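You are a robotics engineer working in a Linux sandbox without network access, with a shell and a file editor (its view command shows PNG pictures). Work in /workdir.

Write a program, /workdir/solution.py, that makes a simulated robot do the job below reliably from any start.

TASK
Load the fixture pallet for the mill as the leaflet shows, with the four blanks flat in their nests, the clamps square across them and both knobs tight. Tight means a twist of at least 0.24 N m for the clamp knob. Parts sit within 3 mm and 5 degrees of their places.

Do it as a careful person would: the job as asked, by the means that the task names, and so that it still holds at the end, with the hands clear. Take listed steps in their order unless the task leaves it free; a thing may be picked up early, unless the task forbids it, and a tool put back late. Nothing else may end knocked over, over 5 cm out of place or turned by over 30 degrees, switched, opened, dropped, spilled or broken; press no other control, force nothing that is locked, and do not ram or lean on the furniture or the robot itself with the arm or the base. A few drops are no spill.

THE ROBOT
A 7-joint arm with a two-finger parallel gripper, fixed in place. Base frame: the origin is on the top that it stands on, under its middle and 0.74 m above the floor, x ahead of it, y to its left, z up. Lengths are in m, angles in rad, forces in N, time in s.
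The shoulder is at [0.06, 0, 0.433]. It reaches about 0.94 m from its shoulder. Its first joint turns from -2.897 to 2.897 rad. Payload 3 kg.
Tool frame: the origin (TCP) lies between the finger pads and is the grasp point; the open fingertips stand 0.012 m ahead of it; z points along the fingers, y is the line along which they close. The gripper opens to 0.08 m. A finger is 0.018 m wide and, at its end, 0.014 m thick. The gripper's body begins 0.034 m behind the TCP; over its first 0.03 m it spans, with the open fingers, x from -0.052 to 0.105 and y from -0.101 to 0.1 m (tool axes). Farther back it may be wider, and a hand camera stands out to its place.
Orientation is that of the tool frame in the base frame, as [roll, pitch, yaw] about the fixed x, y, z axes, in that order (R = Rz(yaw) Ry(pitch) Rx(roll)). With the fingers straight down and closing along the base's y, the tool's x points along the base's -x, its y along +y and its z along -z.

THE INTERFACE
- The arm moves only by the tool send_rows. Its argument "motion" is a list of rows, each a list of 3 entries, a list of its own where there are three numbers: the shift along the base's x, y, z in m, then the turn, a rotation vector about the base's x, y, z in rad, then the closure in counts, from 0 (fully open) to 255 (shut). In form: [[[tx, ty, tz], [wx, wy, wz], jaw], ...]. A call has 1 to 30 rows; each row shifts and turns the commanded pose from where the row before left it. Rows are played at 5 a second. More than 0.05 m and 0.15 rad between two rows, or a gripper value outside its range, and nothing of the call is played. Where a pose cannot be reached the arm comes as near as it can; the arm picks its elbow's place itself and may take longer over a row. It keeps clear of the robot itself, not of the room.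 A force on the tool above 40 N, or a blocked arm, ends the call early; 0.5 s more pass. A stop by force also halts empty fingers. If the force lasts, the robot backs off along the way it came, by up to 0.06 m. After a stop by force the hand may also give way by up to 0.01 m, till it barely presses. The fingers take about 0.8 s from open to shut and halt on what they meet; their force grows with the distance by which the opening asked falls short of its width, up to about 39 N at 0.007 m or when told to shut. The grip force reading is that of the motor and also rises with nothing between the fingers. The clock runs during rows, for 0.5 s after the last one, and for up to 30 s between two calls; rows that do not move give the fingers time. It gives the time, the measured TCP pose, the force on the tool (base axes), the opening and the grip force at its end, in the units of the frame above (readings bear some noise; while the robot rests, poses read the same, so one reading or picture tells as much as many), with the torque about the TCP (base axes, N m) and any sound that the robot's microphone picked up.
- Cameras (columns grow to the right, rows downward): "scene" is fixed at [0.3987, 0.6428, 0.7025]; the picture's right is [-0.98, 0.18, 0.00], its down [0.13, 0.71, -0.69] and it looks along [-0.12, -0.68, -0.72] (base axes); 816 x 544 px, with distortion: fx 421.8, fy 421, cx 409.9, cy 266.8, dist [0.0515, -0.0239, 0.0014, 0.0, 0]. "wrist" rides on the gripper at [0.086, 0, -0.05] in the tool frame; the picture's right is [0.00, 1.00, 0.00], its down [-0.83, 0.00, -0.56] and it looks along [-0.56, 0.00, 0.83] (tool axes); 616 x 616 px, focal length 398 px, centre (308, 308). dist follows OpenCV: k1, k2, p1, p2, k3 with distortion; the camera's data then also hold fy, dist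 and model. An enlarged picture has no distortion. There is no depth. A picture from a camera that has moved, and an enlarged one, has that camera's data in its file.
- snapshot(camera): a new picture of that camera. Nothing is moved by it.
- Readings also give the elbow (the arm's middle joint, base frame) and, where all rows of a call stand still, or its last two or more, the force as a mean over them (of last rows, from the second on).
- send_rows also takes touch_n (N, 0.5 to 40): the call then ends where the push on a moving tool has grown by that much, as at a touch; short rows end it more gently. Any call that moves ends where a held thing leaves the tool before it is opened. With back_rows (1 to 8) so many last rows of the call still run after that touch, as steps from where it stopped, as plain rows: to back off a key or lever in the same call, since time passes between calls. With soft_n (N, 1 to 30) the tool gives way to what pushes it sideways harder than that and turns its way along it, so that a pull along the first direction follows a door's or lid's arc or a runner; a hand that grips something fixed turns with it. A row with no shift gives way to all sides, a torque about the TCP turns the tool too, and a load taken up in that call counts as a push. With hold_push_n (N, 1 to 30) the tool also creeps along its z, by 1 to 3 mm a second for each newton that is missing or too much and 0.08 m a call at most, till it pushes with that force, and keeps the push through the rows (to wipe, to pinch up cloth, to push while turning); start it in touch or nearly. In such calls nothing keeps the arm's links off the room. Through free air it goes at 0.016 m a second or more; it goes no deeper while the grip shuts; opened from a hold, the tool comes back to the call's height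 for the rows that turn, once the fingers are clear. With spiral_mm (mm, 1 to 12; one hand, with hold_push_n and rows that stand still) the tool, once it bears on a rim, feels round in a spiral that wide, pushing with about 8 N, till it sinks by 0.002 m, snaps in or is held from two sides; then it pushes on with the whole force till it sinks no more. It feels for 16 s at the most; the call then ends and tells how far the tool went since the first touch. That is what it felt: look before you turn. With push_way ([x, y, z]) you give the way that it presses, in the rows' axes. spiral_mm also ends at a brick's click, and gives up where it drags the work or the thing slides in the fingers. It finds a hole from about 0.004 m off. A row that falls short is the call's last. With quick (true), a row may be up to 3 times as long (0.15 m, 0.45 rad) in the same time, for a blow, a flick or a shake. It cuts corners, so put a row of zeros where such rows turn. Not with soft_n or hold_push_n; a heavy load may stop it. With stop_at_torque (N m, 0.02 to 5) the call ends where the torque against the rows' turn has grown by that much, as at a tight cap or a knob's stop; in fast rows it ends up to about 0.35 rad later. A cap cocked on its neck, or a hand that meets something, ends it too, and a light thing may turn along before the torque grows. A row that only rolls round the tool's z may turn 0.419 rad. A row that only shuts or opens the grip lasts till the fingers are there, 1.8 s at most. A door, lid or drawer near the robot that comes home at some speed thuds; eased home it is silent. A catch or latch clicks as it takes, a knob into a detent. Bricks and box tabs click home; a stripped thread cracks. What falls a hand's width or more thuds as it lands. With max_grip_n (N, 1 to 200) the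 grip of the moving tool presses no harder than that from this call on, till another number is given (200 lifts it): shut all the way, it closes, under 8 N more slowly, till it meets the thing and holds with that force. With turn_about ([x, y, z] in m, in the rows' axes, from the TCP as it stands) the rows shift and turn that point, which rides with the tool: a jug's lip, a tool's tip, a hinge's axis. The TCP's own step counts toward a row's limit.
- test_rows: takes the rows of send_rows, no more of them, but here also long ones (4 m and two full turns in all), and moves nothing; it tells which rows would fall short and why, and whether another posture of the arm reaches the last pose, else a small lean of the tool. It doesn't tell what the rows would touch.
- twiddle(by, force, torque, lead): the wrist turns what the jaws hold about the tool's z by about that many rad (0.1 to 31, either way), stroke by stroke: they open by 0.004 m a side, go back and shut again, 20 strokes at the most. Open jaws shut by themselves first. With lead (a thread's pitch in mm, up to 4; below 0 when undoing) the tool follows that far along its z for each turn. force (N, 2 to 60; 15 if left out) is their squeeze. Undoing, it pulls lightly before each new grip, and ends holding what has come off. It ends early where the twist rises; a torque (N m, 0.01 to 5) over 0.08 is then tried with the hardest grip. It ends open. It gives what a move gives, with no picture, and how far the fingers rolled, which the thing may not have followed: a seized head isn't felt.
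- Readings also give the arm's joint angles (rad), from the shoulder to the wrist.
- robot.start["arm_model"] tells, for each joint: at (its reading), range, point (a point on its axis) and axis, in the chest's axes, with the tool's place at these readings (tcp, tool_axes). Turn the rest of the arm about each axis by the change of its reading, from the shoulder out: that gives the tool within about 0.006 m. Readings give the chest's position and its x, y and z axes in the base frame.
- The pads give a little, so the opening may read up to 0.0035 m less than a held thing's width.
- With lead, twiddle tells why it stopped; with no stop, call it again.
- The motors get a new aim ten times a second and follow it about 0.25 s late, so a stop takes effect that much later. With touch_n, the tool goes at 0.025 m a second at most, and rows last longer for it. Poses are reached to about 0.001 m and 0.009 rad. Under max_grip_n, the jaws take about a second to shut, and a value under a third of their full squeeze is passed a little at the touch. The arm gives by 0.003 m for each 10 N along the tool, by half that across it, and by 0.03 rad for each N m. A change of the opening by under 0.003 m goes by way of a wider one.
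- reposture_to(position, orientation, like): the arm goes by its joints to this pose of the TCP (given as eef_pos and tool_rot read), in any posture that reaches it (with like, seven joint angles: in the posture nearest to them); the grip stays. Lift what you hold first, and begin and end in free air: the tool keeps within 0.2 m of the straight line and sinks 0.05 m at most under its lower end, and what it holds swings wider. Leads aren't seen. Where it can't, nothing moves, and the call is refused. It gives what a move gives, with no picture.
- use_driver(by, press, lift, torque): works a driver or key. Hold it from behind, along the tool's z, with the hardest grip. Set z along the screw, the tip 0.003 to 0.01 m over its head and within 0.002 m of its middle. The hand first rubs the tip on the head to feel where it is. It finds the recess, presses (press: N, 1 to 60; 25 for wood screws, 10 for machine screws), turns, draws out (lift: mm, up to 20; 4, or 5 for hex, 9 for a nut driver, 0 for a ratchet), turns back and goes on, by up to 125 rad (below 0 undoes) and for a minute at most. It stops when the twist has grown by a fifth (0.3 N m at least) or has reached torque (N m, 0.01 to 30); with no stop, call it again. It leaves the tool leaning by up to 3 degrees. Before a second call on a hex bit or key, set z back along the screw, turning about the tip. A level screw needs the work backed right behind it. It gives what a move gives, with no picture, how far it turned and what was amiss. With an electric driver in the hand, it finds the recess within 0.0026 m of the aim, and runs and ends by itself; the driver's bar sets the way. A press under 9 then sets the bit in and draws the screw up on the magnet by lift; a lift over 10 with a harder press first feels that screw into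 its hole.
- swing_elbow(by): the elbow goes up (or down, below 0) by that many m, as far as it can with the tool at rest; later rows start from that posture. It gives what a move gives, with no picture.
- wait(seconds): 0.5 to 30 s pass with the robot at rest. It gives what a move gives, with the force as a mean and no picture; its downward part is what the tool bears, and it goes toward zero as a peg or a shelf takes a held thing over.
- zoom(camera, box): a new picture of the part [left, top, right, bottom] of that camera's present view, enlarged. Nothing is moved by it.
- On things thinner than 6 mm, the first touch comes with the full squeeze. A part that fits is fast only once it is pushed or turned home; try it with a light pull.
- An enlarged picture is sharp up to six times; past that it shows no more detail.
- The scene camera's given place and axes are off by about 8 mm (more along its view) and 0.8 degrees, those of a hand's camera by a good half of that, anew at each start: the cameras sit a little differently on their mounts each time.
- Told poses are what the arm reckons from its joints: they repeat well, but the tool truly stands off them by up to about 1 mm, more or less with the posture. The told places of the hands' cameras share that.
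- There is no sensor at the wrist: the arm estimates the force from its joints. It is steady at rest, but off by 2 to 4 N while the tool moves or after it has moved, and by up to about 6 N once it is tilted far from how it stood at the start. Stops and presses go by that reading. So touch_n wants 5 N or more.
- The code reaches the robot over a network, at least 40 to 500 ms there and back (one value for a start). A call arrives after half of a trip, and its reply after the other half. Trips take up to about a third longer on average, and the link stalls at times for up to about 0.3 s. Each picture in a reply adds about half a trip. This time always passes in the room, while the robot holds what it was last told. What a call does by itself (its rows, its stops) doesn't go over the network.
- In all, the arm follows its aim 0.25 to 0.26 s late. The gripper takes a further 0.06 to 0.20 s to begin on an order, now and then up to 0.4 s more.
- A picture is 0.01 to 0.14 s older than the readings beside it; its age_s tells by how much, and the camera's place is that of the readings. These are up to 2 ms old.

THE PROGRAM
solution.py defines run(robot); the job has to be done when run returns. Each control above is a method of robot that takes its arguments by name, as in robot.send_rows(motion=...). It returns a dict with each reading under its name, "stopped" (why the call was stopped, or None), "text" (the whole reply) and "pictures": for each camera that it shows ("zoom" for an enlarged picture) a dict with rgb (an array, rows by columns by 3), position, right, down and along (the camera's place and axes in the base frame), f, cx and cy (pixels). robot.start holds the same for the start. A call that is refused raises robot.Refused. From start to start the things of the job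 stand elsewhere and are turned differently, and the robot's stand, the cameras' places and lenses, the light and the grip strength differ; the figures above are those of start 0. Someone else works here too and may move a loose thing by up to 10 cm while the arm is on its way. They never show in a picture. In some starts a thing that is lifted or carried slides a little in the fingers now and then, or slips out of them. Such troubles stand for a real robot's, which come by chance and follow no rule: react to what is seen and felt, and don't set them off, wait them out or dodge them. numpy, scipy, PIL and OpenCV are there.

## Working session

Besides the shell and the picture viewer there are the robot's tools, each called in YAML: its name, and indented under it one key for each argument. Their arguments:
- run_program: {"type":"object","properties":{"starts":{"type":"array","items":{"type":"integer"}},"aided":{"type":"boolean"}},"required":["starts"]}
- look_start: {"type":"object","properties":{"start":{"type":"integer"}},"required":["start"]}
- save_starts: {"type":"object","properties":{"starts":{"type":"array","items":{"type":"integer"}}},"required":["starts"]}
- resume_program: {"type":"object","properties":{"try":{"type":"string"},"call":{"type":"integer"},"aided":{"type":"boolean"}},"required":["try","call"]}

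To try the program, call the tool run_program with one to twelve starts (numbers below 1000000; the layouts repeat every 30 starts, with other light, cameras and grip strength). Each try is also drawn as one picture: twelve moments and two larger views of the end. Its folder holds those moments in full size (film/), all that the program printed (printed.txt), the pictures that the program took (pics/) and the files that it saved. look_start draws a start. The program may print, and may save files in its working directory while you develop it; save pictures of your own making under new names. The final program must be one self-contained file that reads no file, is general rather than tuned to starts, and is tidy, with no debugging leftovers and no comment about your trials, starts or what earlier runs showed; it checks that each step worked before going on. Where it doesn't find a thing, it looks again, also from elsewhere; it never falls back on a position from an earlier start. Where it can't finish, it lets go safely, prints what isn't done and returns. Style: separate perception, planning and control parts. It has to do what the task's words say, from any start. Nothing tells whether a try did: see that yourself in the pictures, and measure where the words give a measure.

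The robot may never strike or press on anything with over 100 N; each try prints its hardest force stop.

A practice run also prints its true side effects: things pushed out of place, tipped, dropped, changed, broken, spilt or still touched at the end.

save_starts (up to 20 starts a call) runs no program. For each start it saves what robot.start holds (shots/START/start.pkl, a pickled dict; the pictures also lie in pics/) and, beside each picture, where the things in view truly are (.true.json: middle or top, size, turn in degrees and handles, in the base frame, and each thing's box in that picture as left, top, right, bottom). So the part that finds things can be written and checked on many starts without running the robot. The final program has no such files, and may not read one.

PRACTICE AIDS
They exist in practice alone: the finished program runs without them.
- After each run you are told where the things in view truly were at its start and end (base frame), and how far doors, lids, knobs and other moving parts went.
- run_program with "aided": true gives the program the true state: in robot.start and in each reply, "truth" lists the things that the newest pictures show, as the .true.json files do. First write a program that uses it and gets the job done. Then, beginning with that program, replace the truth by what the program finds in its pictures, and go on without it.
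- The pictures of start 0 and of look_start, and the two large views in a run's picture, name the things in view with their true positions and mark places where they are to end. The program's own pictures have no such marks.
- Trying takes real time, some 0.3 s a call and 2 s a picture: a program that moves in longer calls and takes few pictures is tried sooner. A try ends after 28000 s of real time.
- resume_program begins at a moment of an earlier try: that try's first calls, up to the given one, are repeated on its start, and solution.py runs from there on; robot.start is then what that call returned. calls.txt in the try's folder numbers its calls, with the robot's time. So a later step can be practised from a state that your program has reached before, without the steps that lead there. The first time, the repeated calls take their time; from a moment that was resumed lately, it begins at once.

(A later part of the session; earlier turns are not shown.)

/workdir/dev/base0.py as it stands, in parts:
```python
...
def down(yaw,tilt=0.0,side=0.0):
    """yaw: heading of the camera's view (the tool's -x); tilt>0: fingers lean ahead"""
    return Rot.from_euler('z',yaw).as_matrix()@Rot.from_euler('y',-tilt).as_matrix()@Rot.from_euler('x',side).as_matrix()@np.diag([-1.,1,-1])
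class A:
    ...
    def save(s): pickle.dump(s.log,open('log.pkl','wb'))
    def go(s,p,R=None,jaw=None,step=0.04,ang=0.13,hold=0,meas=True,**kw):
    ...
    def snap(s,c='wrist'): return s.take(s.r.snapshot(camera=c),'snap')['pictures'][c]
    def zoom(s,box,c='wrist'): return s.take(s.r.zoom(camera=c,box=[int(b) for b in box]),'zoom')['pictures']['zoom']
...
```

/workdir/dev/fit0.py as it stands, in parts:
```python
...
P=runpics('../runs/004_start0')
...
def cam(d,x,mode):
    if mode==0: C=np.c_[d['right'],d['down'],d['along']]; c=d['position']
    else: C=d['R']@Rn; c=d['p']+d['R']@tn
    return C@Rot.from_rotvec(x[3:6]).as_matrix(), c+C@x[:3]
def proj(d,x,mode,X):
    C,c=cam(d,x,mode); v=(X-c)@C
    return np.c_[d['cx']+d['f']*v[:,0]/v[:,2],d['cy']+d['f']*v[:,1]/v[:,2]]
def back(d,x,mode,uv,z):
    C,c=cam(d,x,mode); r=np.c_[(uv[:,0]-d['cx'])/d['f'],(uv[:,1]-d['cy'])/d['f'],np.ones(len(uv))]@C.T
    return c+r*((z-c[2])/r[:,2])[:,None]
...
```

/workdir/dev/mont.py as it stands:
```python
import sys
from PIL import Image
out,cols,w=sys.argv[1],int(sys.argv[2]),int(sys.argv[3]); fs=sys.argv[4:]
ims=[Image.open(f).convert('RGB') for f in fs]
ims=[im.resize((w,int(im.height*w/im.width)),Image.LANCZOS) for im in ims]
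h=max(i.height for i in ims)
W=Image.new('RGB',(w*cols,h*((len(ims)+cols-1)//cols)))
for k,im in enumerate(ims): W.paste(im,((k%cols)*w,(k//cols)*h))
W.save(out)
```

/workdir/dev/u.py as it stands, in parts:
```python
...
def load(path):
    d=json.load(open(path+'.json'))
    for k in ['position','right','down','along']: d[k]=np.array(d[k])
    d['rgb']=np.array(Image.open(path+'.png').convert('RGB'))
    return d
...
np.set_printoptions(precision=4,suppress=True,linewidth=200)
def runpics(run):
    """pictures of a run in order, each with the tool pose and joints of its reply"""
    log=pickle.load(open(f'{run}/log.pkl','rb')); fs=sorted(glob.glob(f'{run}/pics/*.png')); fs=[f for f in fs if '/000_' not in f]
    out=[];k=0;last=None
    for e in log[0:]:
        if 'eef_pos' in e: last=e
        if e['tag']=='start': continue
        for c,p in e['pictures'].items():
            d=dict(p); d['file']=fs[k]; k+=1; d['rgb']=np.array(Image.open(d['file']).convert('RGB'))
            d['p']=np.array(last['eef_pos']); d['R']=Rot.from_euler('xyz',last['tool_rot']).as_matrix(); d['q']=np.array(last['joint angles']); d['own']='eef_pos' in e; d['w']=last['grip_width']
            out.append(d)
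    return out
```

```bash
cd /workdir/dev; cat >> fit0.py <<'E'
  L=np.array([[-.13,-.0725],[-.13,.0725],[.13,.0725],[.13,-.0725]])
  for mode in [0,1]:
    def res(x):
        out=[];Hh=x[8:10]+L@np.array([[np.cos(x[10]),np.sin(x[10])],[-np.sin(x[10]),np.cos(x[10])]])
        for i,k,uv in obs:
            Q=back(P[i],x,mode,uv,x[6]); out.append((np.hypot(*(Q[:,:2]-Hh[k]).T)-x[7])*1000)
        return np.concatenate(out)
    s=least_squares(res,np.r_[np.zeros(6),0.02,0.006,0.573,0.134,0.785],x_scale=1e-3)
    print(mode,s.x*1000,'rms',s.fun.std()); np.save(f'x{mode}.npy',s.x)
E
python3 fit0.py | tail -2
cat > rect.py <<'E'
from fit0 import *
x=np.load('x0.npy')
def rect(d,c,yaw,z,half,res):
    n=int(2*half/res); a=(np.arange(n)-n/2+.5)*res; U,V=np.meshgrid(a,-a)
    X=np.stack([c[0]+U*np.cos(yaw)-V*np.sin(yaw),c[1]+U*np.sin(yaw)+V*np.cos(yaw),z+0*U],-1).reshape(-1,3)
    uv=(proj(d,x,0,X)-.5).astype(np.float32).reshape(n,n,2)
    return cv2.remap(d['rgb'],uv[...,0],uv[...,1],cv2.INTER_LINEAR)
def tri(*obs):
    A=np.zeros((3,3));b=np.zeros(3);rs=[]
    for name,u,v in obs:
        d=[p for p in P if name in p['file']][0]; C,c=cam(d,x,0); r=C@[(u-d['cx'])/d['f'],(v-d['cy'])/d['f'],1]; r/=np.linalg.norm(r)
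        M=np.eye(3)-np.outer(r,r);A+=M;b+=M@c;rs.append((M,c))
    X=np.linalg.solve(A,b); return X,[round(np.linalg.norm(M@(X-c))*1000,2) for M,c in rs]
def bk(name,u,v,z): return back([p for p in P if name in p['file']][0],x,0,np.array([[u,v]],float),z)[0]
def pal(X): 
    c,s=np.cos(x[10]),np.sin(x[10]); d=X[:2]-x[8:10]; return np.r_[c*d[0]+s*d[1],-s*d[0]+c*d[1],X[2]]*1000
E
python3 -c "
from rect import *
k=616/400
def m(n,u,v): return (n,(u%400)*k,(v%400)*k)
X,e=tri(m('010_',1006,162),m('019_',961,655),m('039_',985,1074));print('stud',pal(X),e)
X,e=tri(m('011_',1398,242),m('021_',1432,661),m('041_',1407,1088));print('stud',pal(X),e)
print('corner',pal(bk('005_',82*k,122*k,x[6])),pal(bk('005_',128*k,71*k,x[6])))
print('pocket',[pal(bk('009_',u*k,v*k,x[6])) for u,v in [(133,194),(285,194),(139,194),(279,194)]])
print('stud dia',[pal(bk('010_',u*k,v*k,0.08)) for u,v in [(185,165),(227,165),(190,162),(222,162)]])
print('pocket depth',tri(m('018_',599,650),m('009_',609,264)))
# nest bar
def bar(X): d=X[:2]-[0.418,0.021]; return np.r_[(d[0]-d[1])*.7071,(d[0]+d[1])*.7071,X[2]]*1000
for nm,a,b in [('top pocket corner',m('045_',515,218),m('052_',517,613)),('top pocket corner2',m('045_',686,219),m('052_',686,615)),('floor front',m('045_',522,148),m('052_',526,545)),('floor front2',m('045_',678,150),m('052_',683,546)),('top front',m('045_',516,153),m('052_',521,566)),('hole',m('044_',270,203),m('051_',273,584)),('hole2',m('047_',1334,191),m('054_',1331,573)),('floor back',m('045_',674,211),m('052_',673,592)),('outer pocket',m('044_',69,221),m('051_',64,615)),('outer pocket floor',m('044_',222,153),m('051_',238,547))]:
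    X,e=tri(a,b);print(nm,bar(X),e)
print('back edge',bar(bk('045_',200*k,249*k,0.018)),'end',bar(bk('044_',315*k,200*k,0.012)),'step',bar(bk('044_',246*k,200*k,0.018)),bar(bk('044_',240*k,200*k,0.018)))
print('hole dia',[bar(bk('044_',270*k,v*k,0.012)) for v in [180,183,224,227]])
print('knob',tri(m('064_',184,185),m('070_',173,620)),[bk('064_',u*k,185*k,0.022) for u in [88,156,162,213,281]])
print('collar',tri(m('066_',1002,210),m('072_',1001,612)),[bk('066_',u*k,210*k,0.010) for u in [149,175,180,230,257]])
print('clamp',tri(m('065_',613,187),m('071_',615,602)),[bk('065_',u*k,187*k,0.014) for u in [184,188,243]])
print('pin',tri(m('077_',598,986),m('080_',1390,1051)),'rack',tri(m('077_',599,997),m('080_',1398,972)),[bk('077_',u*k,186*k,0.033) for u in [174,223]],[bk('077_',u*k,197*k,0.016) for u in [112,163,236,290]])
print('blank',tri(m('084_',577,1341),m('087_',1375,1354)),'peg',tri(m('084_',710,1387),m('087_',1515,1384)),bk('084_',300*k,138*k,0.024))
"
python3 mont.py ../m0.png 2 616 ../runs/004_start0/pics/09[01]*.png
```

```text
0 [  0.3879   0.0369   1.0699  -1.5765  -2.7494  -4.9486  19.0887   6.1975 573.1788 133.9003 788.3414] rms 0.12749212078151473
1 [  1.3428  -0.2709   0.725   -2.8816  -5.9955   5.0726  19.8816   6.1942 572.6496 134.2853 775.7453] rms 0.12481066965017505
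stud [-69.2098  -0.0423  74.8839] [np.float64(0.17), np.float64(0.16), np.float64(0.24)]
stud [68.7754 -0.107  74.8288] [np.float64(0.11), np.float64(0.11), np.float64(0.07)]
corner [-141.7071  -94.9723   19.0887] [-149.9908  -86.9703   19.0887]
pocket [array([ -0.3358, -13.3528,  19.0887]), array([-0.3116, 13.3658, 19.0887]), array([ -0.3348, -12.2979,  19.0887]), array([-0.3126, 12.3114, 19.0887])]
stud dia [array([-67.5883,  -3.8976,  80.    ]), array([-67.5769,   3.6177,  80.    ]), array([-68.1129,  -3.0018,  80.    ]), array([-68.1042,   2.723 ,  80.    ])]
pocket depth (array([0.5757, 0.1379, 0.0476]), [np.float64(4.41), np.float64(4.41)])
top pocket corner [-17.9346   4.8596  16.9198] [np.float64(0.14), np.float64(0.14)]
top pocket corner2 [-60.1125   4.919   17.466 ] [np.float64(0.22), np.float64(0.22)]
floor front [-19.7581 -12.7562  11.3311] [np.float64(0.17), np.float64(0.17)]
floor front2 [-58.5043 -12.3014  11.2473] [np.float64(0.91), np.float64(0.91)]
top front [-18.0421 -11.1922  17.1671] [np.float64(0.09), np.float64(0.09)]
hole [-129.0008    0.1997   10.9829] [np.float64(0.04), np.float64(0.04)]
hole2 [130.7448  -1.2638  10.6981] [np.float64(0.15), np.float64(0.15)]
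floor back [-58.2333   3.0918  11.1206] [np.float64(0.31), np.float64(0.31)]
outer pocket [-75.9658   4.8067  17.4872] [np.float64(0.02), np.float64(0.02)]
outer pocket floor [-115.9537  -12.2956   11.4202] [np.float64(0.56), np.float64(0.56)]
back edge [-38.6467  12.391   18.    ] end [-139.7896   -0.608    12.    ] step [-119.1501   -0.5257   18.    ] [-117.6795   -0.5202   18.    ]
hole dia [array([-128.4151,   -5.6109,   12.    ]), array([-128.422 ,   -4.8543,   12.    ]), array([-128.5157,    5.491 ,   12.    ]), array([-128.5225,    6.2483,   12.    ])]
knob (array([0.3211, 0.0228, 0.0209]), [np.float64(0.09), np.float64(0.09)]) [array([0.3274, 0.0069, 0.022 ]), array([0.3231, 0.0185, 0.022 ]), array([0.3227, 0.0195, 0.022 ]), array([0.3195, 0.0282, 0.022 ]), array([0.3152, 0.0397, 0.022 ])]
collar (array([0.4299, 0.1697, 0.0081]), [np.float64(0.15), np.float64(0.15)]) [array([0.4328, 0.1599, 0.01  ]), array([0.431 , 0.1646, 0.01  ]), array([0.4307, 0.1655, 0.01  ]), array([0.4274, 0.1745, 0.01  ]), array([0.4256, 0.1794, 0.01  ])]
clamp (array([0.2403, 0.1511, 0.0136]), [np.float64(0.08), np.float64(0.08)]) [array([0.2424, 0.146 , 0.014 ]), array([0.2421, 0.1467, 0.014 ]), array([0.2386, 0.1565, 0.014 ])]
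pin (array([0.4672, 0.3138, 0.0317]), [np.float64(0.17), np.float64(0.17)]) rack (array([0.4671, 0.3138, 0.0124]), [np.float64(0.17), np.float64(0.17)]) [array([0.4685, 0.3101, 0.033 ]), array([0.4658, 0.3176, 0.033 ])] [array([0.4726, 0.2995, 0.016 ]), array([0.4695, 0.3079, 0.016 ]), array([0.465, 0.32 , 0.016]), array([0.4617, 0.329 , 0.016 ])]
blank (array([0.7255, 0.3446, 0.0236]), [np.float64(0.03), np.float64(0.03)]) peg (array([0.7234, 0.3896, 0.0171]), [np.float64(0.06), np.float64(0.06)]) [0.7098 0.378  0.024 ]
```

View /workdir/m0.png

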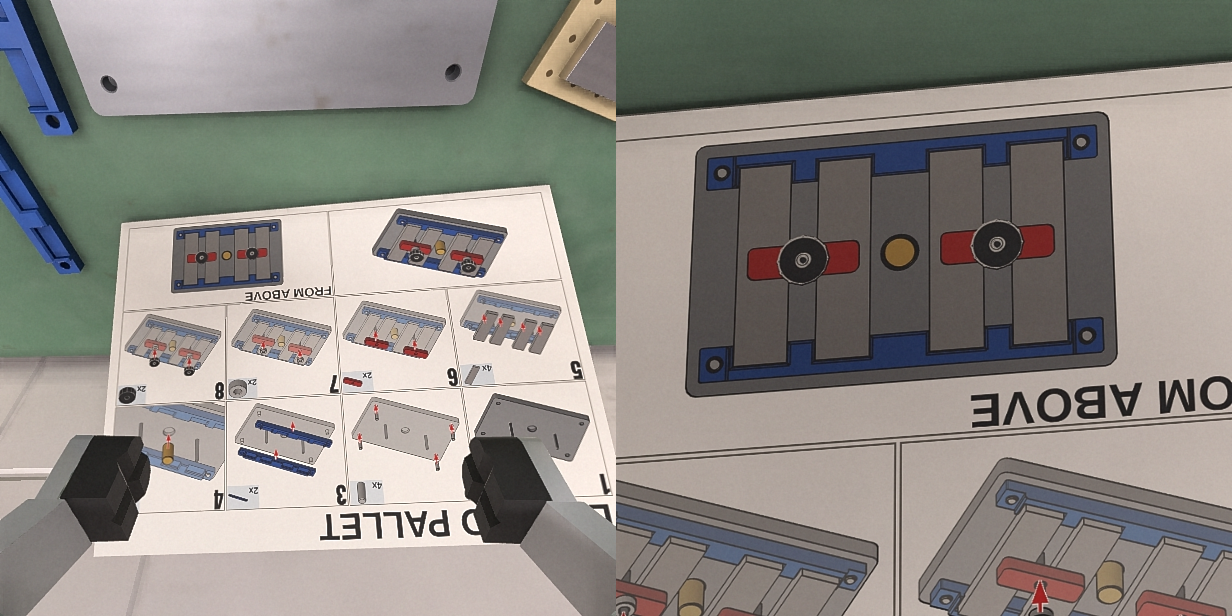

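```bash
cd /workdir/dev; python3 -c "
from rect import *
import fit0
Q=runpics('../runs/003_start0'); P.extend([dict(q,file='R3'+q['file'][-13:]) for q in Q])
k=616/540
def m(n,u,v): return (n,(u%540)*k,(v%540)*k)
for a,b in [((662,593),(1222,736)),((676,617),(1228,751)),((1051,593),(1567,736)),((1036,617),(1561,751))]:
    print(tri(m('R3032',*a),m('R3034',*b)))
k=1
print([bk('090_',u,v,0) for u,v in [(122,223),(548,185)]])
" ; cd ..
cat dev/base0.py > solution.py; cat >> solution.py <<'E'
def run(robot):
    a=A(robot); r=np.radians
    sc=robot.start['pictures']['scene']
    def shot():
        X=a.p+a.R@[0.02,0,-0.07]; v=X-sc['position']; z=v@sc['along']; u=sc['cx']+sc['f']*(v@sc['right'])/z; w=sc['cy']+sc['f']*(v@sc['down'])/z
        h=0.15*sc['f']/z
        a.zoom([u-1.5*h,w-h,u+1.5*h,w+h],'scene')
    # hand seen from the side and from the front, at the camera's height
    al=sc['along']; T=sc['position']+0.62*al
    y=np.array([al[0],al[1],0]); y/=np.linalg.norm(y); yaw=np.arctan2(y[1],y[0])
    a.go(T+[0,0,-0.05],down(yaw+np.pi/2,0,r(-35)),meas=False); shot()
    a.go(T+[0,0,-0.05],down(yaw+np.pi/2,0,r(35)),meas=False); shot()
    a.go(T+[0,0,-0.05],down(yaw+np.pi,r(-35)),jaw=150,meas=False); shot()
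    a.go(T+[0,0,-0.05],down(yaw+np.pi,r(35)),meas=False); shot()
    for j in [255,223,200,100,0]:
        a.go(a.cp,jaw=j,hold=4,meas=False); a.snap()
    a.go([0.4,0,0.2],down(r(45)),meas=False)
    def test(p,R):
        w=Rot.from_matrix(R@a.R.T).as_rotvec()
        t=robot.test_rows(motion=[[list(np.array(p)-R[:,2]*0.08-a.p),list(w),0],[list(R[:,2]*0.08),[0,0,0],0]])['text']
        return t
    print('plat',test([0.12,0.2,0.09],down(r(180))))
    print('plat',test([0.12,0.2,0.13],down(r(180))))
    for p,yaw in [([0.19,0.0],33),([0.186,0.051],75),([0.19,0.1],64),([0.2,-0.06],40),([0.21,0.01],79),([0.22,-0.06],52)]:
        for h,tilt in [(0,0),(0,-20),(0,-35),(0,-50),(180,0),(180,20)]:
            print(p,yaw+h,tilt,test(p+[0.014],down(r(yaw+h),r(tilt)))[:200])
    a.save()
E
```

```text
(array([ 0.1668, -0.119 ,  0.1269]), [np.float64(0.1), np.float64(0.1)])
(array([ 0.1571, -0.1269,  0.0833]), [np.float64(2.01), np.float64(2.01)])
(array([0.1531, 0.2067, 0.1116]), [np.float64(0.24), np.float64(0.24)])
(array([0.1423, 0.2272, 0.0649]), [np.float64(1.78), np.float64(1.78)])
[array([ 0.5956, -0.1344,  0.    ]), array([0.8725, 0.1856, 0.    ])]
```

run_program:
  starts: [0]

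```text
start 0: the program ran to its end; ended at 27 s after 57 calls; force stops 0; side effects: none; picture: runs/005_start0/film.png
truly, at the start (base frame, m): nest bar middle [0.418, 0.021, 0.009], turned -45.0 degrees; nest bar middle [0.475, -0.134, 0.009], turned 139.0 degrees; bar blank middle [0.758, 0.452, 0.018], turned -155.0 degrees; bar blank middle [0.785, 0.394, 0.018], turned -155.0 degrees; bar blank middle [0.812, 0.336, 0.018], turned -155.0 degrees; bar blank middle [0.839, 0.278, 0.018], turned -155.0 degrees; dowel pin middle [0.542, 0.341, 0.019], turned -161.0 degrees; dowel pin middle [0.504, 0.328, 0.019], turned -161.0 degrees; dowel pin middle [0.467, 0.315, 0.019], turned -161.0 degrees; dowel pin middle [0.429, 0.301, 0.019], turned -161.0 degrees; setting post middle [0.401, 0.231, 0.019], turned -112.0 degrees; bridge clamp middle [0.24, 0.152, 0.007], turned -144.0 degrees; thrust collar middle [0.429, 0.17, 0.005], turned -150.0 degrees; bridge clamp middle [0.277, -0.068, 0.007], turned -112.0 degrees; thrust collar middle [0.357, 0.164, 0.005], turned -143.0 degrees; clamp knob middle [0.32, 0.024, 0.011], turned -163.0 degrees
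truly, at the end (base frame, m): nest bar middle [0.418, 0.021, 0.009], turned -45.0 degrees; nest bar middle [0.475, -0.134, 0.009], turned 139.0 degrees; bar blank middle [0.758, 0.452, 0.018], turned -155.0 degrees; bar blank middle [0.785, 0.394, 0.018], turned -155.0 degrees; bar blank middle [0.812, 0.336, 0.018], turned -155.0 degrees; bar blank middle [0.839, 0.278, 0.018], turned -155.0 degrees; dowel pin middle [0.542, 0.341, 0.019], turned -161.0 degrees; dowel pin middle [0.504, 0.328, 0.019], turned -161.0 degrees; dowel pin middle [0.467, 0.315, 0.019], turned -161.0 degrees; dowel pin middle [0.429, 0.301, 0.019], turned -161.0 degrees; setting post middle [0.401, 0.231, 0.019], turned -112.0 degrees; bridge clamp middle [0.24, 0.152, 0.007], turned -144.0 degrees; thrust collar middle [0.429, 0.17, 0.005], turned -150.0 degrees; bridge clamp middle [0.277, -0.068, 0.007], turned -112.0 degrees; thrust collar middle [0.357, 0.164, 0.005], turned -143.0 degrees; clamp knob middle [0.32, 0.024, 0.011], turned -163.0 degrees
ar posture reaches the last pose from here; it does with the tool turned by [0
[0.2, -0.06] 220 20 would fall short: row 2 (row 2: the arm would meet the robot's body; short by 0.042 m and 0.0 rad; no clear posture reaches the last pose from here; it does with the tool turned by [0.192, 0.157, -0.0
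[0.21, 0.01] 79 0 would fall short: row 1, 2 (row 1: the arm would meet the robot's body; short by 0.057 m and 0.157 rad; no clear posture reaches the last pose from here)
[0.21, 0.01] 79 -20 would fall short: row 1, 2 (row 1: the arm would meet the robot's body; short by 0.033 m and 0.105 rad; no clear posture reaches the last pose from here; it does with the tool turned by [0.087, 0.489,
[0.21, 0.01] 79 -35 would fall short: row 1, 2 (row 1: the arm would meet the robot's body; short by 0.009 m and 0.035 rad; no clear posture reaches the last pose from here; it does with the tool turned by [0.087, 0.419,
[0.21, 0.01] 79 -50 would fall short: row 1, 2 (row 1: the arm would meet the robot's body; short by 0.021 m and 0.087 rad; no clear posture reaches the last pose from here; it does with the tool turned by [-0.506, 0.105
[0.21, 0.01] 259 0 would fall short: row 1, 2 (row 1: the arm would meet the robot's body; short by 0.053 m and 0.628 rad; no clear posture reaches the last pose from here)
[0.21, 0.01] 259 20 would fall short: row 1, 2 (row 1: joint 7 at its end (1 is at the shoulder); short by 0.109 m and 1.274 rad; no clear posture reaches the last pose from here; it does with the tool turned by [0.087, 
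[0.22, -0.06] 52 0 would fall short: row 1, 2 (row 1: the arm would meet the robot's body; short by 0.036 m and 0.017 rad; no clear posture reaches the last pose from here; it does with the tool turned by [-0.419, 0.314
[0.22, -0.06] 52 -20 would fall short: row 2 (row 2: the arm would meet the robot's body; short by 0.026 m and 0.0 rad; no clear posture reaches the last pose from here; it does with the tool turned by [-0.209, 0.157, 0.0
[0.22, -0.06] 52 -35 every row is in reach
[0.22, -0.06] 52 -50 every row is in reach
[0.22, -0.06] 232 0 would fall short: row 1, 2 (row 1: the arm would meet the robot's body; short by 0.043 m and 0.593 rad; no clear posture reaches the last pose from here; it does with the tool turned by [0.314, 0.419,
[0.22, -0.06] 232 20 would fall short: row 2 (row 2: the arm would meet the robot's body; short by 0.029 m and 0.0 rad; no clear posture reaches the last pose from here; it does with the tool turned by [0.157, 0.192, -0.0
```

```bash
cd /workdir; grep -v '^\[' runs/005_start0/printed.txt | cut -c1-220; grep '^\[' runs/005_start0/printed.txt | sed 's/would fall short: //; s/the arm would meet the robot.s/ /; s/no clear posture reaches the last pose from here//' | cut -c1-100 | head -26; python3 dev/mont.py m0.png 2 700 runs/005_start0/pics/*zoom.png;  python3 dev/mont.py m1.png 3 450 $(ls runs/005_start0/pics/*wrist.png | tail -5 | head -3)
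```

```text
go t=2.3 [0.3229 0.2213 0.2042] err [ 0.026 -0.262 -0.378] [-4.0204 -1.3153  3.3797] F [-0.9, -0.1, -0.5] [-0.15, -0.21, -0.03] w 0.08 None []
go t=5.2 [0.3229 0.2213 0.2042] err [ 0.226 -0.262 -0.478] [-1.496  -6.8437  3.3825] F [1.6, -1.6, -0.5] [0.45, 0.0, 0.11] w 0.08 None []
go t=8.9 [0.3229 0.2213 0.2042] err [0.026 0.438 0.022] [-2.0151  0.8556 -0.568 ] F [1.2, 1.6, -0.8] [-0.16, -0.01, -0.2] w 0.0333 None []
go t=12.1 [0.3229 0.2213 0.2042] err [-0.174 -0.062 -0.478] [-3.0834 -6.6015 -5.1495] F [3.1, -0.5, -1.5] [0.23, 0.07, 0.22] w 0.0333 None []
go t=14.1 [0.3229 0.2213 0.2042] err [-0.074  0.138 -0.478] [-0.8053 -5.3414  2.9907] F [-0.2, -2.3, -1.7] [0.42, -0.25, 0.04] w 0.0 None []
go t=16.2 [0.3229 0.2213 0.2042] err [-0.074  0.138 -0.478] [-0.8053 -5.3414  2.9907] F [0.0, -1.9, -1.6] [0.36, -0.2, 0.04] w 0.0099 None []
go t=18.1 [0.3229 0.2213 0.2042] err [-0.074  0.138 -0.478] [-2.7756 -4.9978  2.9961] F [0.5, -1.7, -1.6] [0.34, -0.16, 0.04] w 0.0171 None []
go t=20.1 [0.3229 0.2213 0.2042] err [-0.074  0.338 -0.478] [-2.7756 -4.9978  2.9961] F [1.0, -1.6, -1.6] [0.34, -0.14, 0.07] w 0.049 None []
go t=22.2 [0.3229 0.2213 0.2042] err [-0.074  0.338 -0.478] [-2.7756 -4.9978  2.9961] F [1.6, -1.5, -1.2] [0.31, -0.06, 0.1] w 0.08 None []
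go t=24.3 [0.4 0.  0.2] err [-0.2 -0.   0.1] [ 0.2896 -2.5402  1.1929] F [0.8, 1.6, -2.3] [-0.02, 0.0, -0.11] w 0.08 None []
plat would fall short: row 1, 2 (row 1: joint 4 at its end (1 is at the shoulder); short by 0.226 m and 1.536 rad; no clear posture reaches the last pose from here)
plat would fall short: row 1, 2 (row 1: joint 4 at its end (1 is at the shoulder); short by 0.23 m and 1.571 rad; another posture of the arm reaches the last pose)
[0.19, 0.0] 33 0 row 1, 2 (row 1:   body; short by 0.05 m and 0.035 rad; )
[0.19, 0.0] 33 -20 row 1, 2 (row 1:   body; short by 0.018 m and 0.035 rad; ; it does with the tool 
[0.19, 0.0] 33 -35 row 2 (row 2:   body; short by 0.04 m and 0.0 rad; ; it does with the tool turned
[0.19, 0.0] 33 -50 every row is in reach
[0.19, 0.0] 213 0 row 1, 2 (row 1: joint 4, 7 at its end (1 is at the shoulder); short by 0.095 m an
[0.19, 0.0] 213 20 row 2 (row 2:   body; short by 0.04 m and 0.0 rad; ; it does with the tool turned
[0.186, 0.051] 75 0 row 1, 2 (row 1:   body; short by 0.066 m and 0.14 rad; )
[0.186, 0.051] 75 -20 row 1, 2 (row 1:   body; short by 0.012 m and 0.035 rad; )
[0.186, 0.051] 75 -35 row 1, 2 (row 1:   body; short by 0.012 m and 0.035 rad; )
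[0.186, 0.051] 75 -50 row 1, 2 (row 1:   body; short by 0.036 m and 0.14 rad; ; it does with the too
[0.186, 0.051] 255 0 row 1, 2 (row 1:   body; short by 0.077 m and 0.838 rad; )
[0.186, 0.051] 255 20 row 1, 2 (row 1:   body; short by 0.073 m and 0.785 rad; )
[0.19, 0.1] 64 0 row 1, 2 (row 1:   body; short by 0.041 m and 0.052 rad; )
[0.19, 0.1] 64 -20 row 2 (row 2:   body; short by 0.079 m and 0.0 rad; )
[0.19, 0.1] 64 -35 row 1, 2 (row 1:   body; short by 0.008 m and 0.017 rad; ; it does with the tool 
[0.19, 0.1] 64 -50 row 1, 2 (row 1:   body; short by 0.011 m and 0.035 rad; ; it does with the tool 
[0.19, 0.1] 244 0 row 1, 2 (row 1:   body; short by 0.075 m and 0.82 rad; )
[0.19, 0.1] 244 20 row 2 (row 2:   body; short by 0.08 m and 0.0 rad; )
[0.2, -0.06] 40 0 row 1, 2 (row 1:   body; short by 0.045 m and 0.017 rad; ; it does with the tool t
[0.2, -0.06] 40 -20 row 2 (row 2:   body; short by 0.042 m and 0.0 rad; ; it does with the tool turn
[0.2, -0.06] 40 -35 every row is in reach
[0.2, -0.06] 40 -50 every row is in reach
[0.2, -0.06] 220 0 row 1, 2 (row 1: joint 3, 4, 7 at its end (1 is at the shoulder); short by 0.109 
[0.2, -0.06] 220 20 row 2 (row 2:   body; short by 0.042 m and 0.0 rad; ; it does with the tool turn
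[0.21, 0.01] 79 0 row 1, 2 (row 1:   body; short by 0.057 m and 0.157 rad; )
[0.21, 0.01] 79 -20 row 1, 2 (row 1:   body; short by 0.033 m and 0.105 rad; ; it does with the tool
```

View /workdir/m0.png

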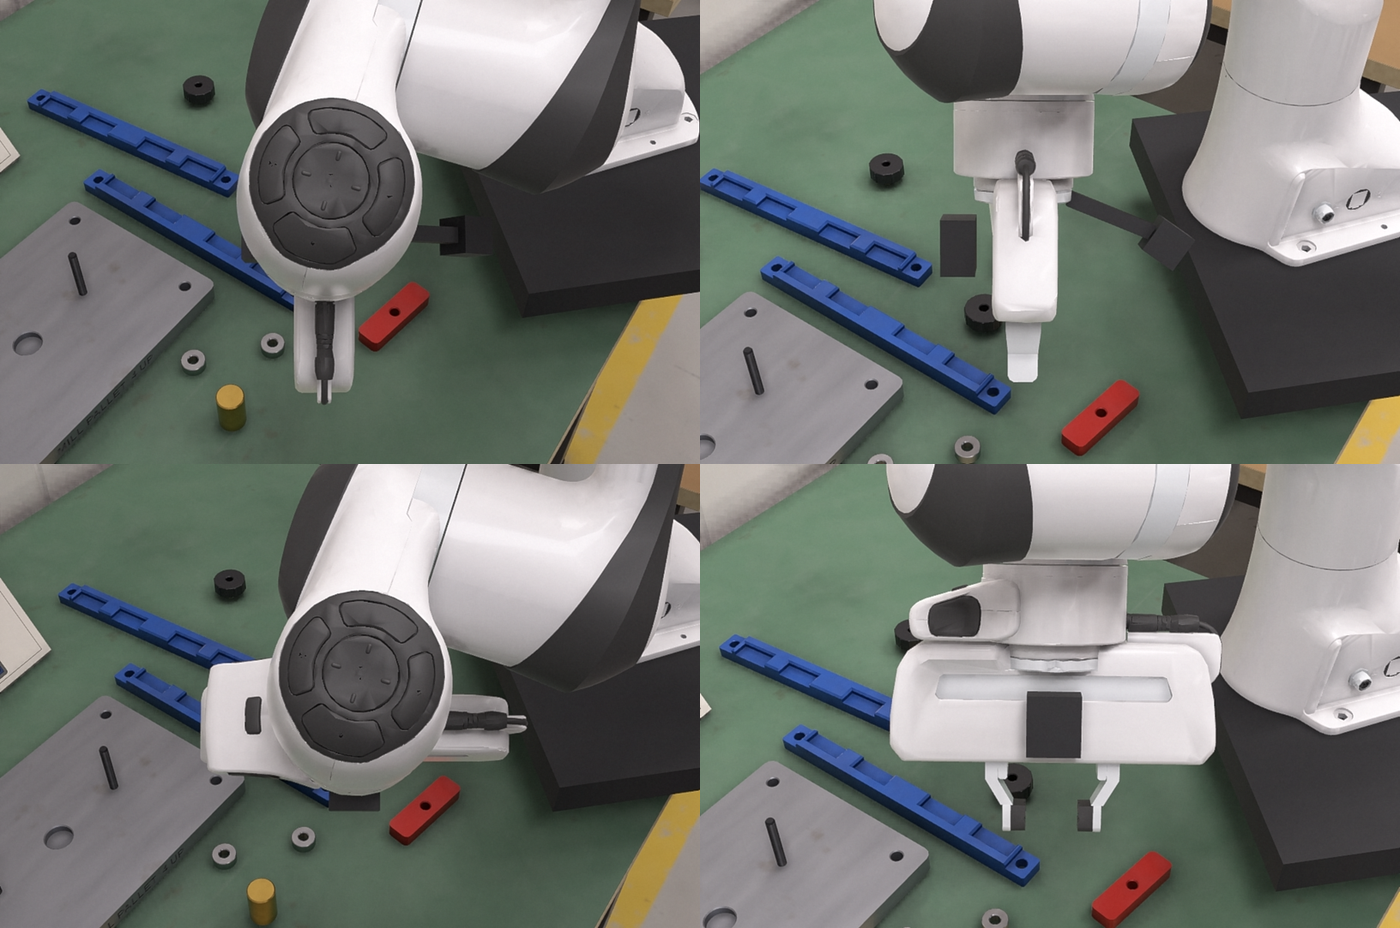

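View /workdir/m1.png

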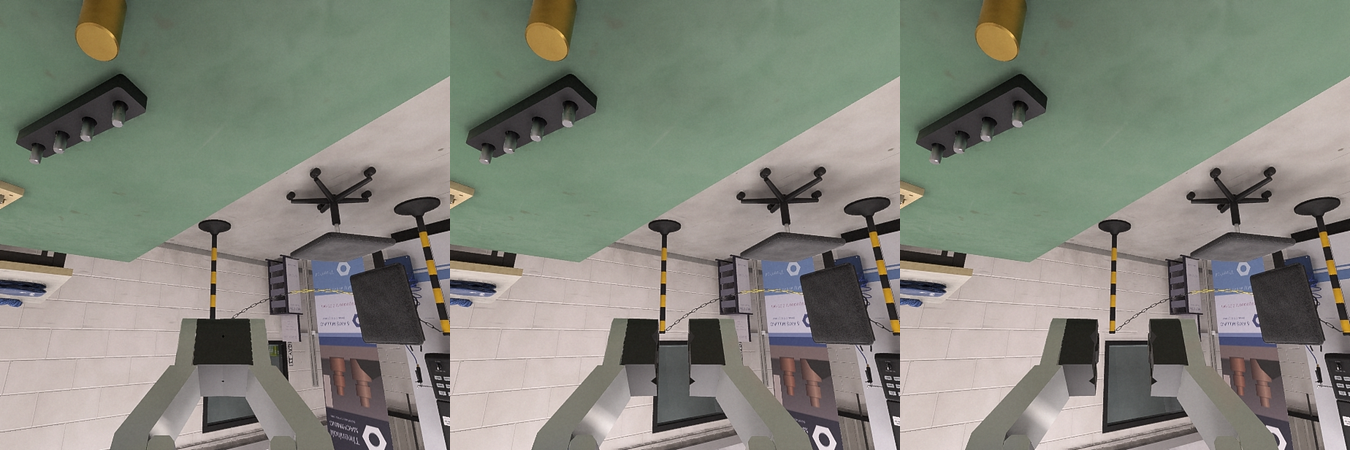

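```bash
cd /workdir; python3 dev/mont.py m0.png 5 300 $(for i in $(seq 0 19); do echo shots/$i/pics/000_wrist.png; done)
```

```text
(no output)
```

View /workdir/m0.png

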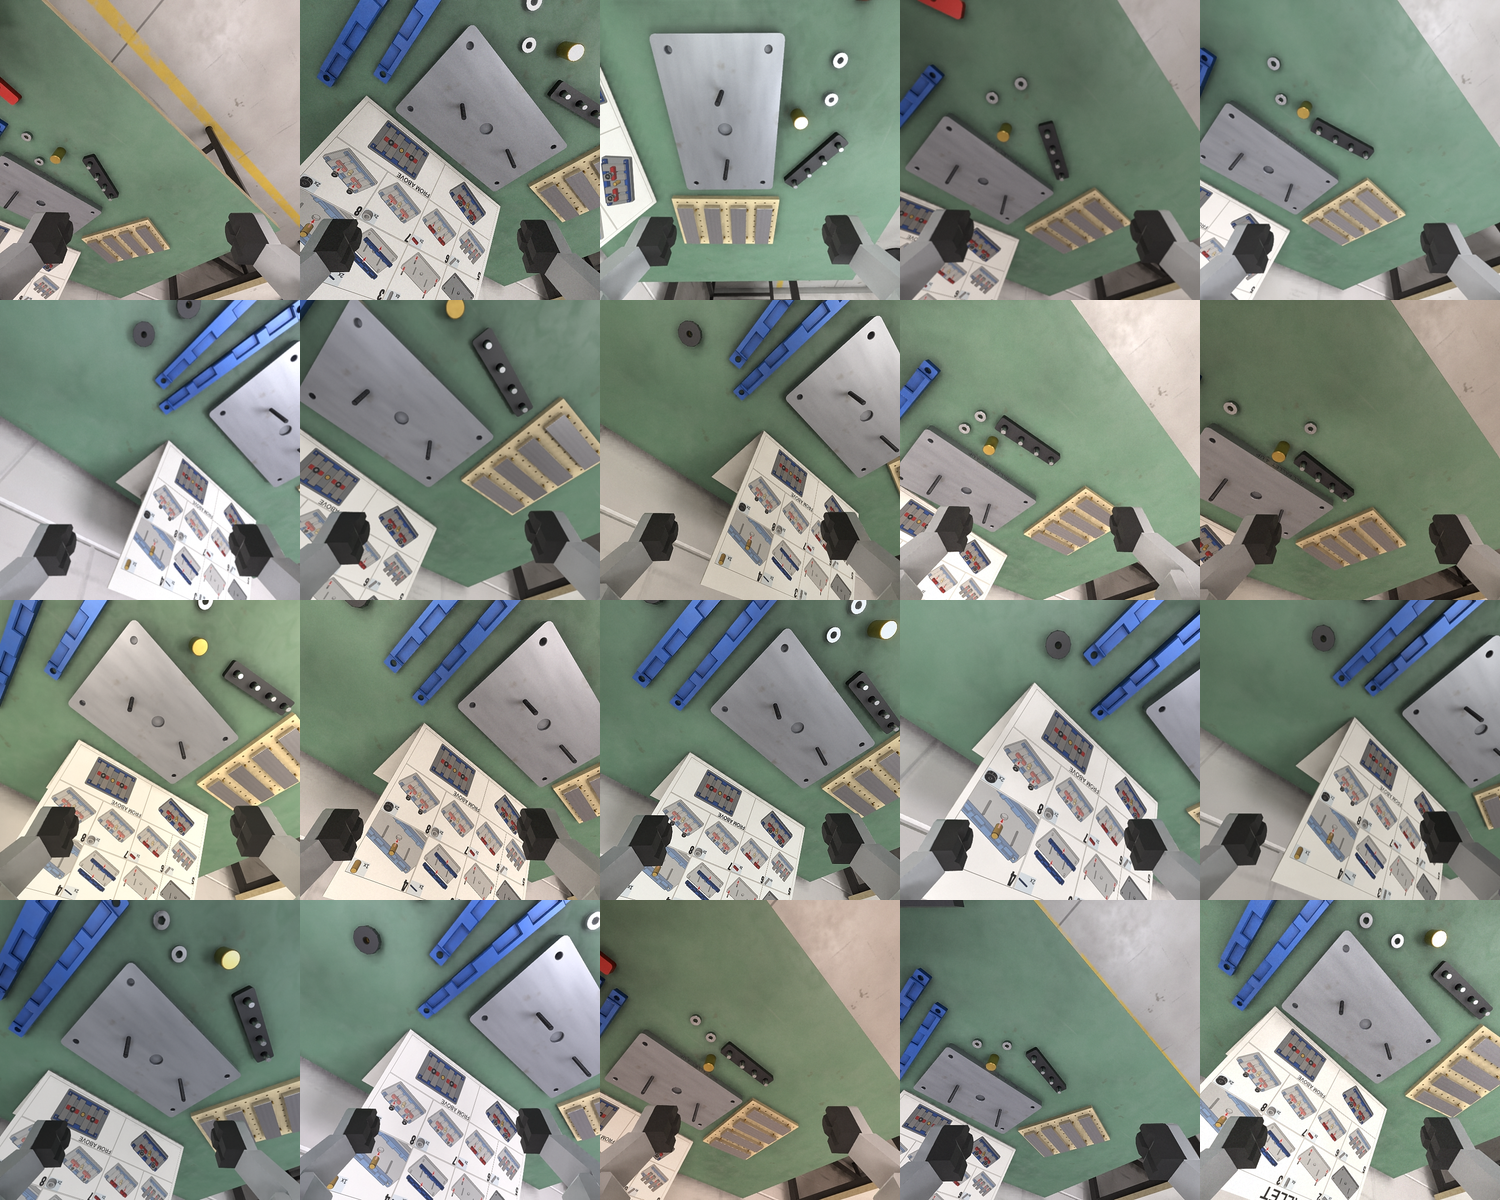

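```bash
cd /workdir; cat dev/base0.py > solution.py; cat >> solution.py <<'E'
def run(robot):
    import io,contextlib
    a=A(robot); r=np.radians
    with contextlib.redirect_stdout(io.StringIO()):
        a.go(a.p+[0,0,0.12],meas=False)
        azs=[-45,-10,25] if a.p[1]<0 else [25,-10,-45]
        for az in azs:
            R=down(r(az),r(-28)); c=np.array([0.06+0.40*np.cos(r(az)),0.40*np.sin(r(az)),0.56])
            a.go(c-R@[0.086,0,-0.05],R,meas=False); a.snap()
    a.save()
E
sed -i 's/^def runpics/def runpics/' dev/u.py
```

```text
(no output)
```

run_program:
  starts: [2,3,8,13]

```text
start 2: the program ran to its end; ended at 8 s after 7 calls; force stops 0; side effects: none; picture: runs/006_start2/film.png
truly, at the start (base frame, m): nest bar middle [0.284, -0.322, 0.009], turned -87.0 degrees; nest bar middle [0.227, -0.381, 0.009], turned 87.0 degrees; bar blank middle [0.787, -0.232, 0.018], turned 179.0 degrees; bar blank middle [0.786, -0.296, 0.018], turned 179.0 degrees; bar blank middle [0.784, -0.359, 0.018], turned 179.0 degrees; bar blank middle [0.783, -0.423, 0.018], turned 179.0 degrees; dowel pin middle [0.632, -0.168, 0.019], turned 142.0 degrees; dowel pin middle [0.6, -0.143, 0.019], turned 142.0 degrees; dowel pin middle [0.569, -0.119, 0.019], turned 142.0 degrees; dowel pin middle [0.537, -0.094, 0.019], turned 142.0 degrees; setting post middle [0.479, -0.179, 0.019], turned 164.0 degrees; bridge clamp middle [0.273, -0.11, 0.007], turned 177.0 degrees; thrust collar middle [0.449, -0.125, 0.005], turned -168.0 degrees; bridge clamp middle [0.123, -0.244, 0.007], turned -161.0 degrees; thrust collar middle [0.387, -0.125, 0.005], turned 161.0 degrees; clamp knob middle [0.148, -0.435, 0.011], turned -178.0 degrees
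truly, at the end (base frame, m): nest bar middle [0.284, -0.322, 0.009], turned -87.0 degrees; nest bar middle [0.227, -0.381, 0.009], turned 87.0 degrees; bar blank middle [0.787, -0.232, 0.018], turned 179.0 degrees; bar blank middle [0.786, -0.296, 0.018], turned 179.0 degrees; bar blank middle [0.784, -0.359, 0.018], turned 179.0 degrees; bar blank middle [0.783, -0.423, 0.018], turned 179.0 degrees; dowel pin middle [0.632, -0.168, 0.019], turned 142.0 degrees; dowel pin middle [0.6, -0.143, 0.019], turned 142.0 degrees; dowel pin middle [0.569, -0.119, 0.019], turned 142.0 degrees; dowel pin middle [0.537, -0.094, 0.019], turned 142.0 degrees; setting post middle [0.479, -0.179, 0.019], turned 164.0 degrees; bridge clamp middle [0.273, -0.11, 0.007], turned 177.0 degrees; thrust collar middle [0.449, -0.125, 0.005], turned -168.0 degrees; bridge clamp middle [0.123, -0.244, 0.007], turned -161.0 degrees; thrust collar middle [0.387, -0.125, 0.005], turned 161.0 degrees; clamp knob middle [0.148, -0.435, 0.011], turned -178.0 degrees

start 3: the program ran to its end; ended at 8 s after 7 calls; force stops 0; side effects: none; picture: runs/006_start3/film.png
truly, at the start (base frame, m): nest bar middle [0.414, -0.008, 0.009], turned -49.0 degrees; nest bar middle [0.401, -0.083, 0.009], turned 138.0 degrees; bar blank middle [0.703, 0.448, 0.018], turned -138.0 degrees; bar blank middle [0.745, 0.401, 0.018], turned -138.0 degrees; bar blank middle [0.788, 0.354, 0.018], turned -138.0 degrees; bar blank middle [0.831, 0.306, 0.018], turned -138.0 degrees; dowel pin middle [0.554, 0.323, 0.019], turned -164.0 degrees; dowel pin middle [0.515, 0.311, 0.019], turned -164.0 degrees; dowel pin middle [0.477, 0.3, 0.019], turned -164.0 degrees; dowel pin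 middle [0.438, 0.289, 0.019], turned -164.0 degrees; setting post middle [0.437, 0.204, 0.019], turned -116.0 degrees; bridge clamp middle [0.223, 0.128, 0.007], turned -114.0 degrees; thrust collar middle [0.37, 0.186, 0.005], turned -122.0 degrees; bridge clamp middle [0.194, 0.003, 0.007], turned -147.0 degrees; thrust collar middle [0.344, 0.242, 0.005], turned -113.0 degrees; clamp knob middle [0.268, -0.101, 0.011], turned -159.0 degrees
truly, at the end (base frame, m): nest bar middle [0.414, -0.008, 0.009], turned -49.0 degrees; nest bar middle [0.401, -0.083, 0.009], turned 138.0 degrees; bar blank middle [0.703, 0.448, 0.018], turned -138.0 degrees; bar blank middle [0.745, 0.401, 0.018], turned -138.0 degrees; bar blank middle [0.788, 0.354, 0.018], turned -138.0 degrees; bar blank middle [0.831, 0.306, 0.018], turned -138.0 degrees; dowel pin middle [0.554, 0.323, 0.019], turned -164.0 degrees; dowel pin middle [0.515, 0.311, 0.019], turned -164.0 degrees; dowel pin middle [0.477, 0.3, 0.019], turned -164.0 degrees; dowel pin middle [0.438, 0.289, 0.019], turned -164.0 degrees; setting post middle [0.437, 0.204, 0.019], turned -116.0 degrees; bridge clamp middle [0.223, 0.128, 0.007], turned -114.0 degrees; thrust collar middle [0.37, 0.186, 0.005], turned -122.0 degrees; bridge clamp middle [0.194, 0.003, 0.007], turned -147.0 degrees; thrust collar middle [0.344, 0.242, 0.005], turned -113.0 degrees; clamp knob middle [0.268, -0.101, 0.011], turned -159.0 degrees

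start 8: the program ran to its end; ended at 9 s after 7 calls; force stops 0; side effects: none; picture: runs/006_start8/film.png
truly, at the start (base frame, m): nest bar middle [0.38, 0.031, 0.009], turned -49.0 degrees; nest bar middle [0.428, -0.092, 0.009], turned 135.0 degrees; bar blank middle [0.659, 0.478, 0.018], turned -131.0 degrees; bar blank middle [0.707, 0.436, 0.018], turned -131.0 degrees; bar blank middle [0.756, 0.395, 0.018], turned -131.0 degrees; bar blank middle [0.804, 0.353, 0.018], turned -131.0 degrees; dowel pin middle [0.476, 0.341, 0.019], turned -129.0 degrees; dowel pin middle [0.451, 0.31, 0.019], turned -129.0 degrees; dowel pin middle [0.426, 0.279, 0.019], turned -129.0 degrees; dowel pin middle [0.401, 0.248, 0.019], turned -129.0 degrees; setting post middle [0.44, 0.215, 0.019], turned -161.0 degrees; bridge clamp middle [0.269, 0.028, 0.007], turned -130.0 degrees; thrust collar middle [0.38, 0.202, 0.005], turned -133.0 degrees; bridge clamp middle [0.283, -0.062, 0.007], turned -124.0 degrees; thrust collar middle [0.407, 0.164, 0.005], turned -152.0 degrees; clamp knob middle [0.354, -0.099, 0.011], turned -144.0 degrees
truly, at the end (base frame, m): nest bar middle [0.38, 0.031, 0.009], turned -49.0 degrees; nest bar middle [0.428, -0.092, 0.009], turned 135.0 degrees; bar blank middle [0.659, 0.478, 0.018], turned -131.0 degrees; bar blank middle [0.707, 0.436, 0.018], turned -131.0 degrees; bar blank middle [0.756, 0.395, 0.018], turned -131.0 degrees; bar blank middle [0.804, 0.353, 0.018], turned -131.0 degrees; dowel pin middle [0.476, 0.341, 0.019], turned -129.0 degrees; dowel pin middle [0.451, 0.31, 0.019], turned -129.0 degrees; dowel pin middle [0.426, 0.279, 0.019], turned -129.0 degrees; dowel pin middle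 [0.401, 0.248, 0.019], turned -129.0 degrees; setting post middle [0.44, 0.215, 0.019], turned -161.0 degrees; bridge clamp middle [0.269, 0.028, 0.007], turned -130.0 degrees; thrust collar middle [0.38, 0.202, 0.005], turned -133.0 degrees; bridge clamp middle [0.283, -0.062, 0.007], turned -124.0 degrees; thrust collar middle [0.407, 0.164, 0.005], turned -152.0 degrees; clamp knob middle [0.354, -0.099, 0.011], turned -144.0 degrees

start 13: the program ran to its end; ended at 11 s after 7 calls; force stops 0; side effects: none; picture: runs/006_start13/film.png
truly, at the start (base frame, m): nest bar middle [0.446, -0.024, 0.009], turned -43.0 degrees; nest bar middle [0.357, -0.043, 0.009], turned 135.0 degrees; bar blank middle [0.721, 0.374, 0.018], turned -134.0 degrees; bar blank middle [0.767, 0.33, 0.018], turned -134.0 degrees; bar blank middle [0.813, 0.286, 0.018], turned -134.0 degrees; bar blank middle [0.859, 0.242, 0.018], turned -134.0 degrees; dowel pin middle [0.589, 0.354, 0.019], turned -168.0 degrees; dowel pin middle [0.55, 0.345, 0.019], turned -168.0 degrees; dowel pin middle [0.51, 0.337, 0.019], turned -168.0 degrees; dowel pin middle [0.471, 0.328, 0.019], turned -168.0 degrees; setting post middle [0.405, 0.234, 0.019], turned -139.0 degrees; bridge clamp middle [0.191, 0.019, 0.007], turned -152.0 degrees; thrust collar middle [0.395, 0.181, 0.005], turned -127.0 degrees; bridge clamp middle [0.262, -0.085, 0.007], turned -137.0 degrees; thrust collar middle [0.329, 0.187, 0.005], turned -155.0 degrees; clamp knob middle [0.315, -0.135, 0.011], turned -174.0 degrees
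truly, at the end (base frame, m): nest bar middle [0.446, -0.024, 0.009], turned -43.0 degrees; nest bar middle [0.357, -0.043, 0.009], turned 135.0 degrees; bar blank middle [0.721, 0.374, 0.018], turned -134.0 degrees; bar blank middle [0.767, 0.33, 0.018], turned -134.0 degrees; bar blank middle [0.813, 0.286, 0.018], turned -134.0 degrees; bar blank middle [0.859, 0.242, 0.018], turned -134.0 degrees; dowel pin middle [0.589, 0.354, 0.019], turned -168.0 degrees; dowel pin middle [0.55, 0.345, 0.019], turned -168.0 degrees; dowel pin middle [0.51, 0.337, 0.019], turned -168.0 degrees; dowel pin middle [0.471, 0.328, 0.019], turned -168.0 degrees; setting post middle [0.405, 0.234, 0.019], turned -139.0 degrees; bridge clamp middle [0.191, 0.019, 0.007], turned -152.0 degrees; thrust collar middle [0.395, 0.181, 0.005], turned -127.0 degrees; bridge clamp middle [0.262, -0.085, 0.007], turned -137.0 degrees; thrust collar middle [0.329, 0.187, 0.005], turned -155.0 degrees; clamp knob middle [0.315, -0.135, 0.011], turned -174.0 degrees
```

```bash
cd /workdir; python3 dev/mont.py m0.png 3 480 $(ls runs/006_start2/pics/*wrist.png | tail -3) $(ls runs/006_start13/pics/*wrist.png | tail -3)
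```

```text
(no output)
```

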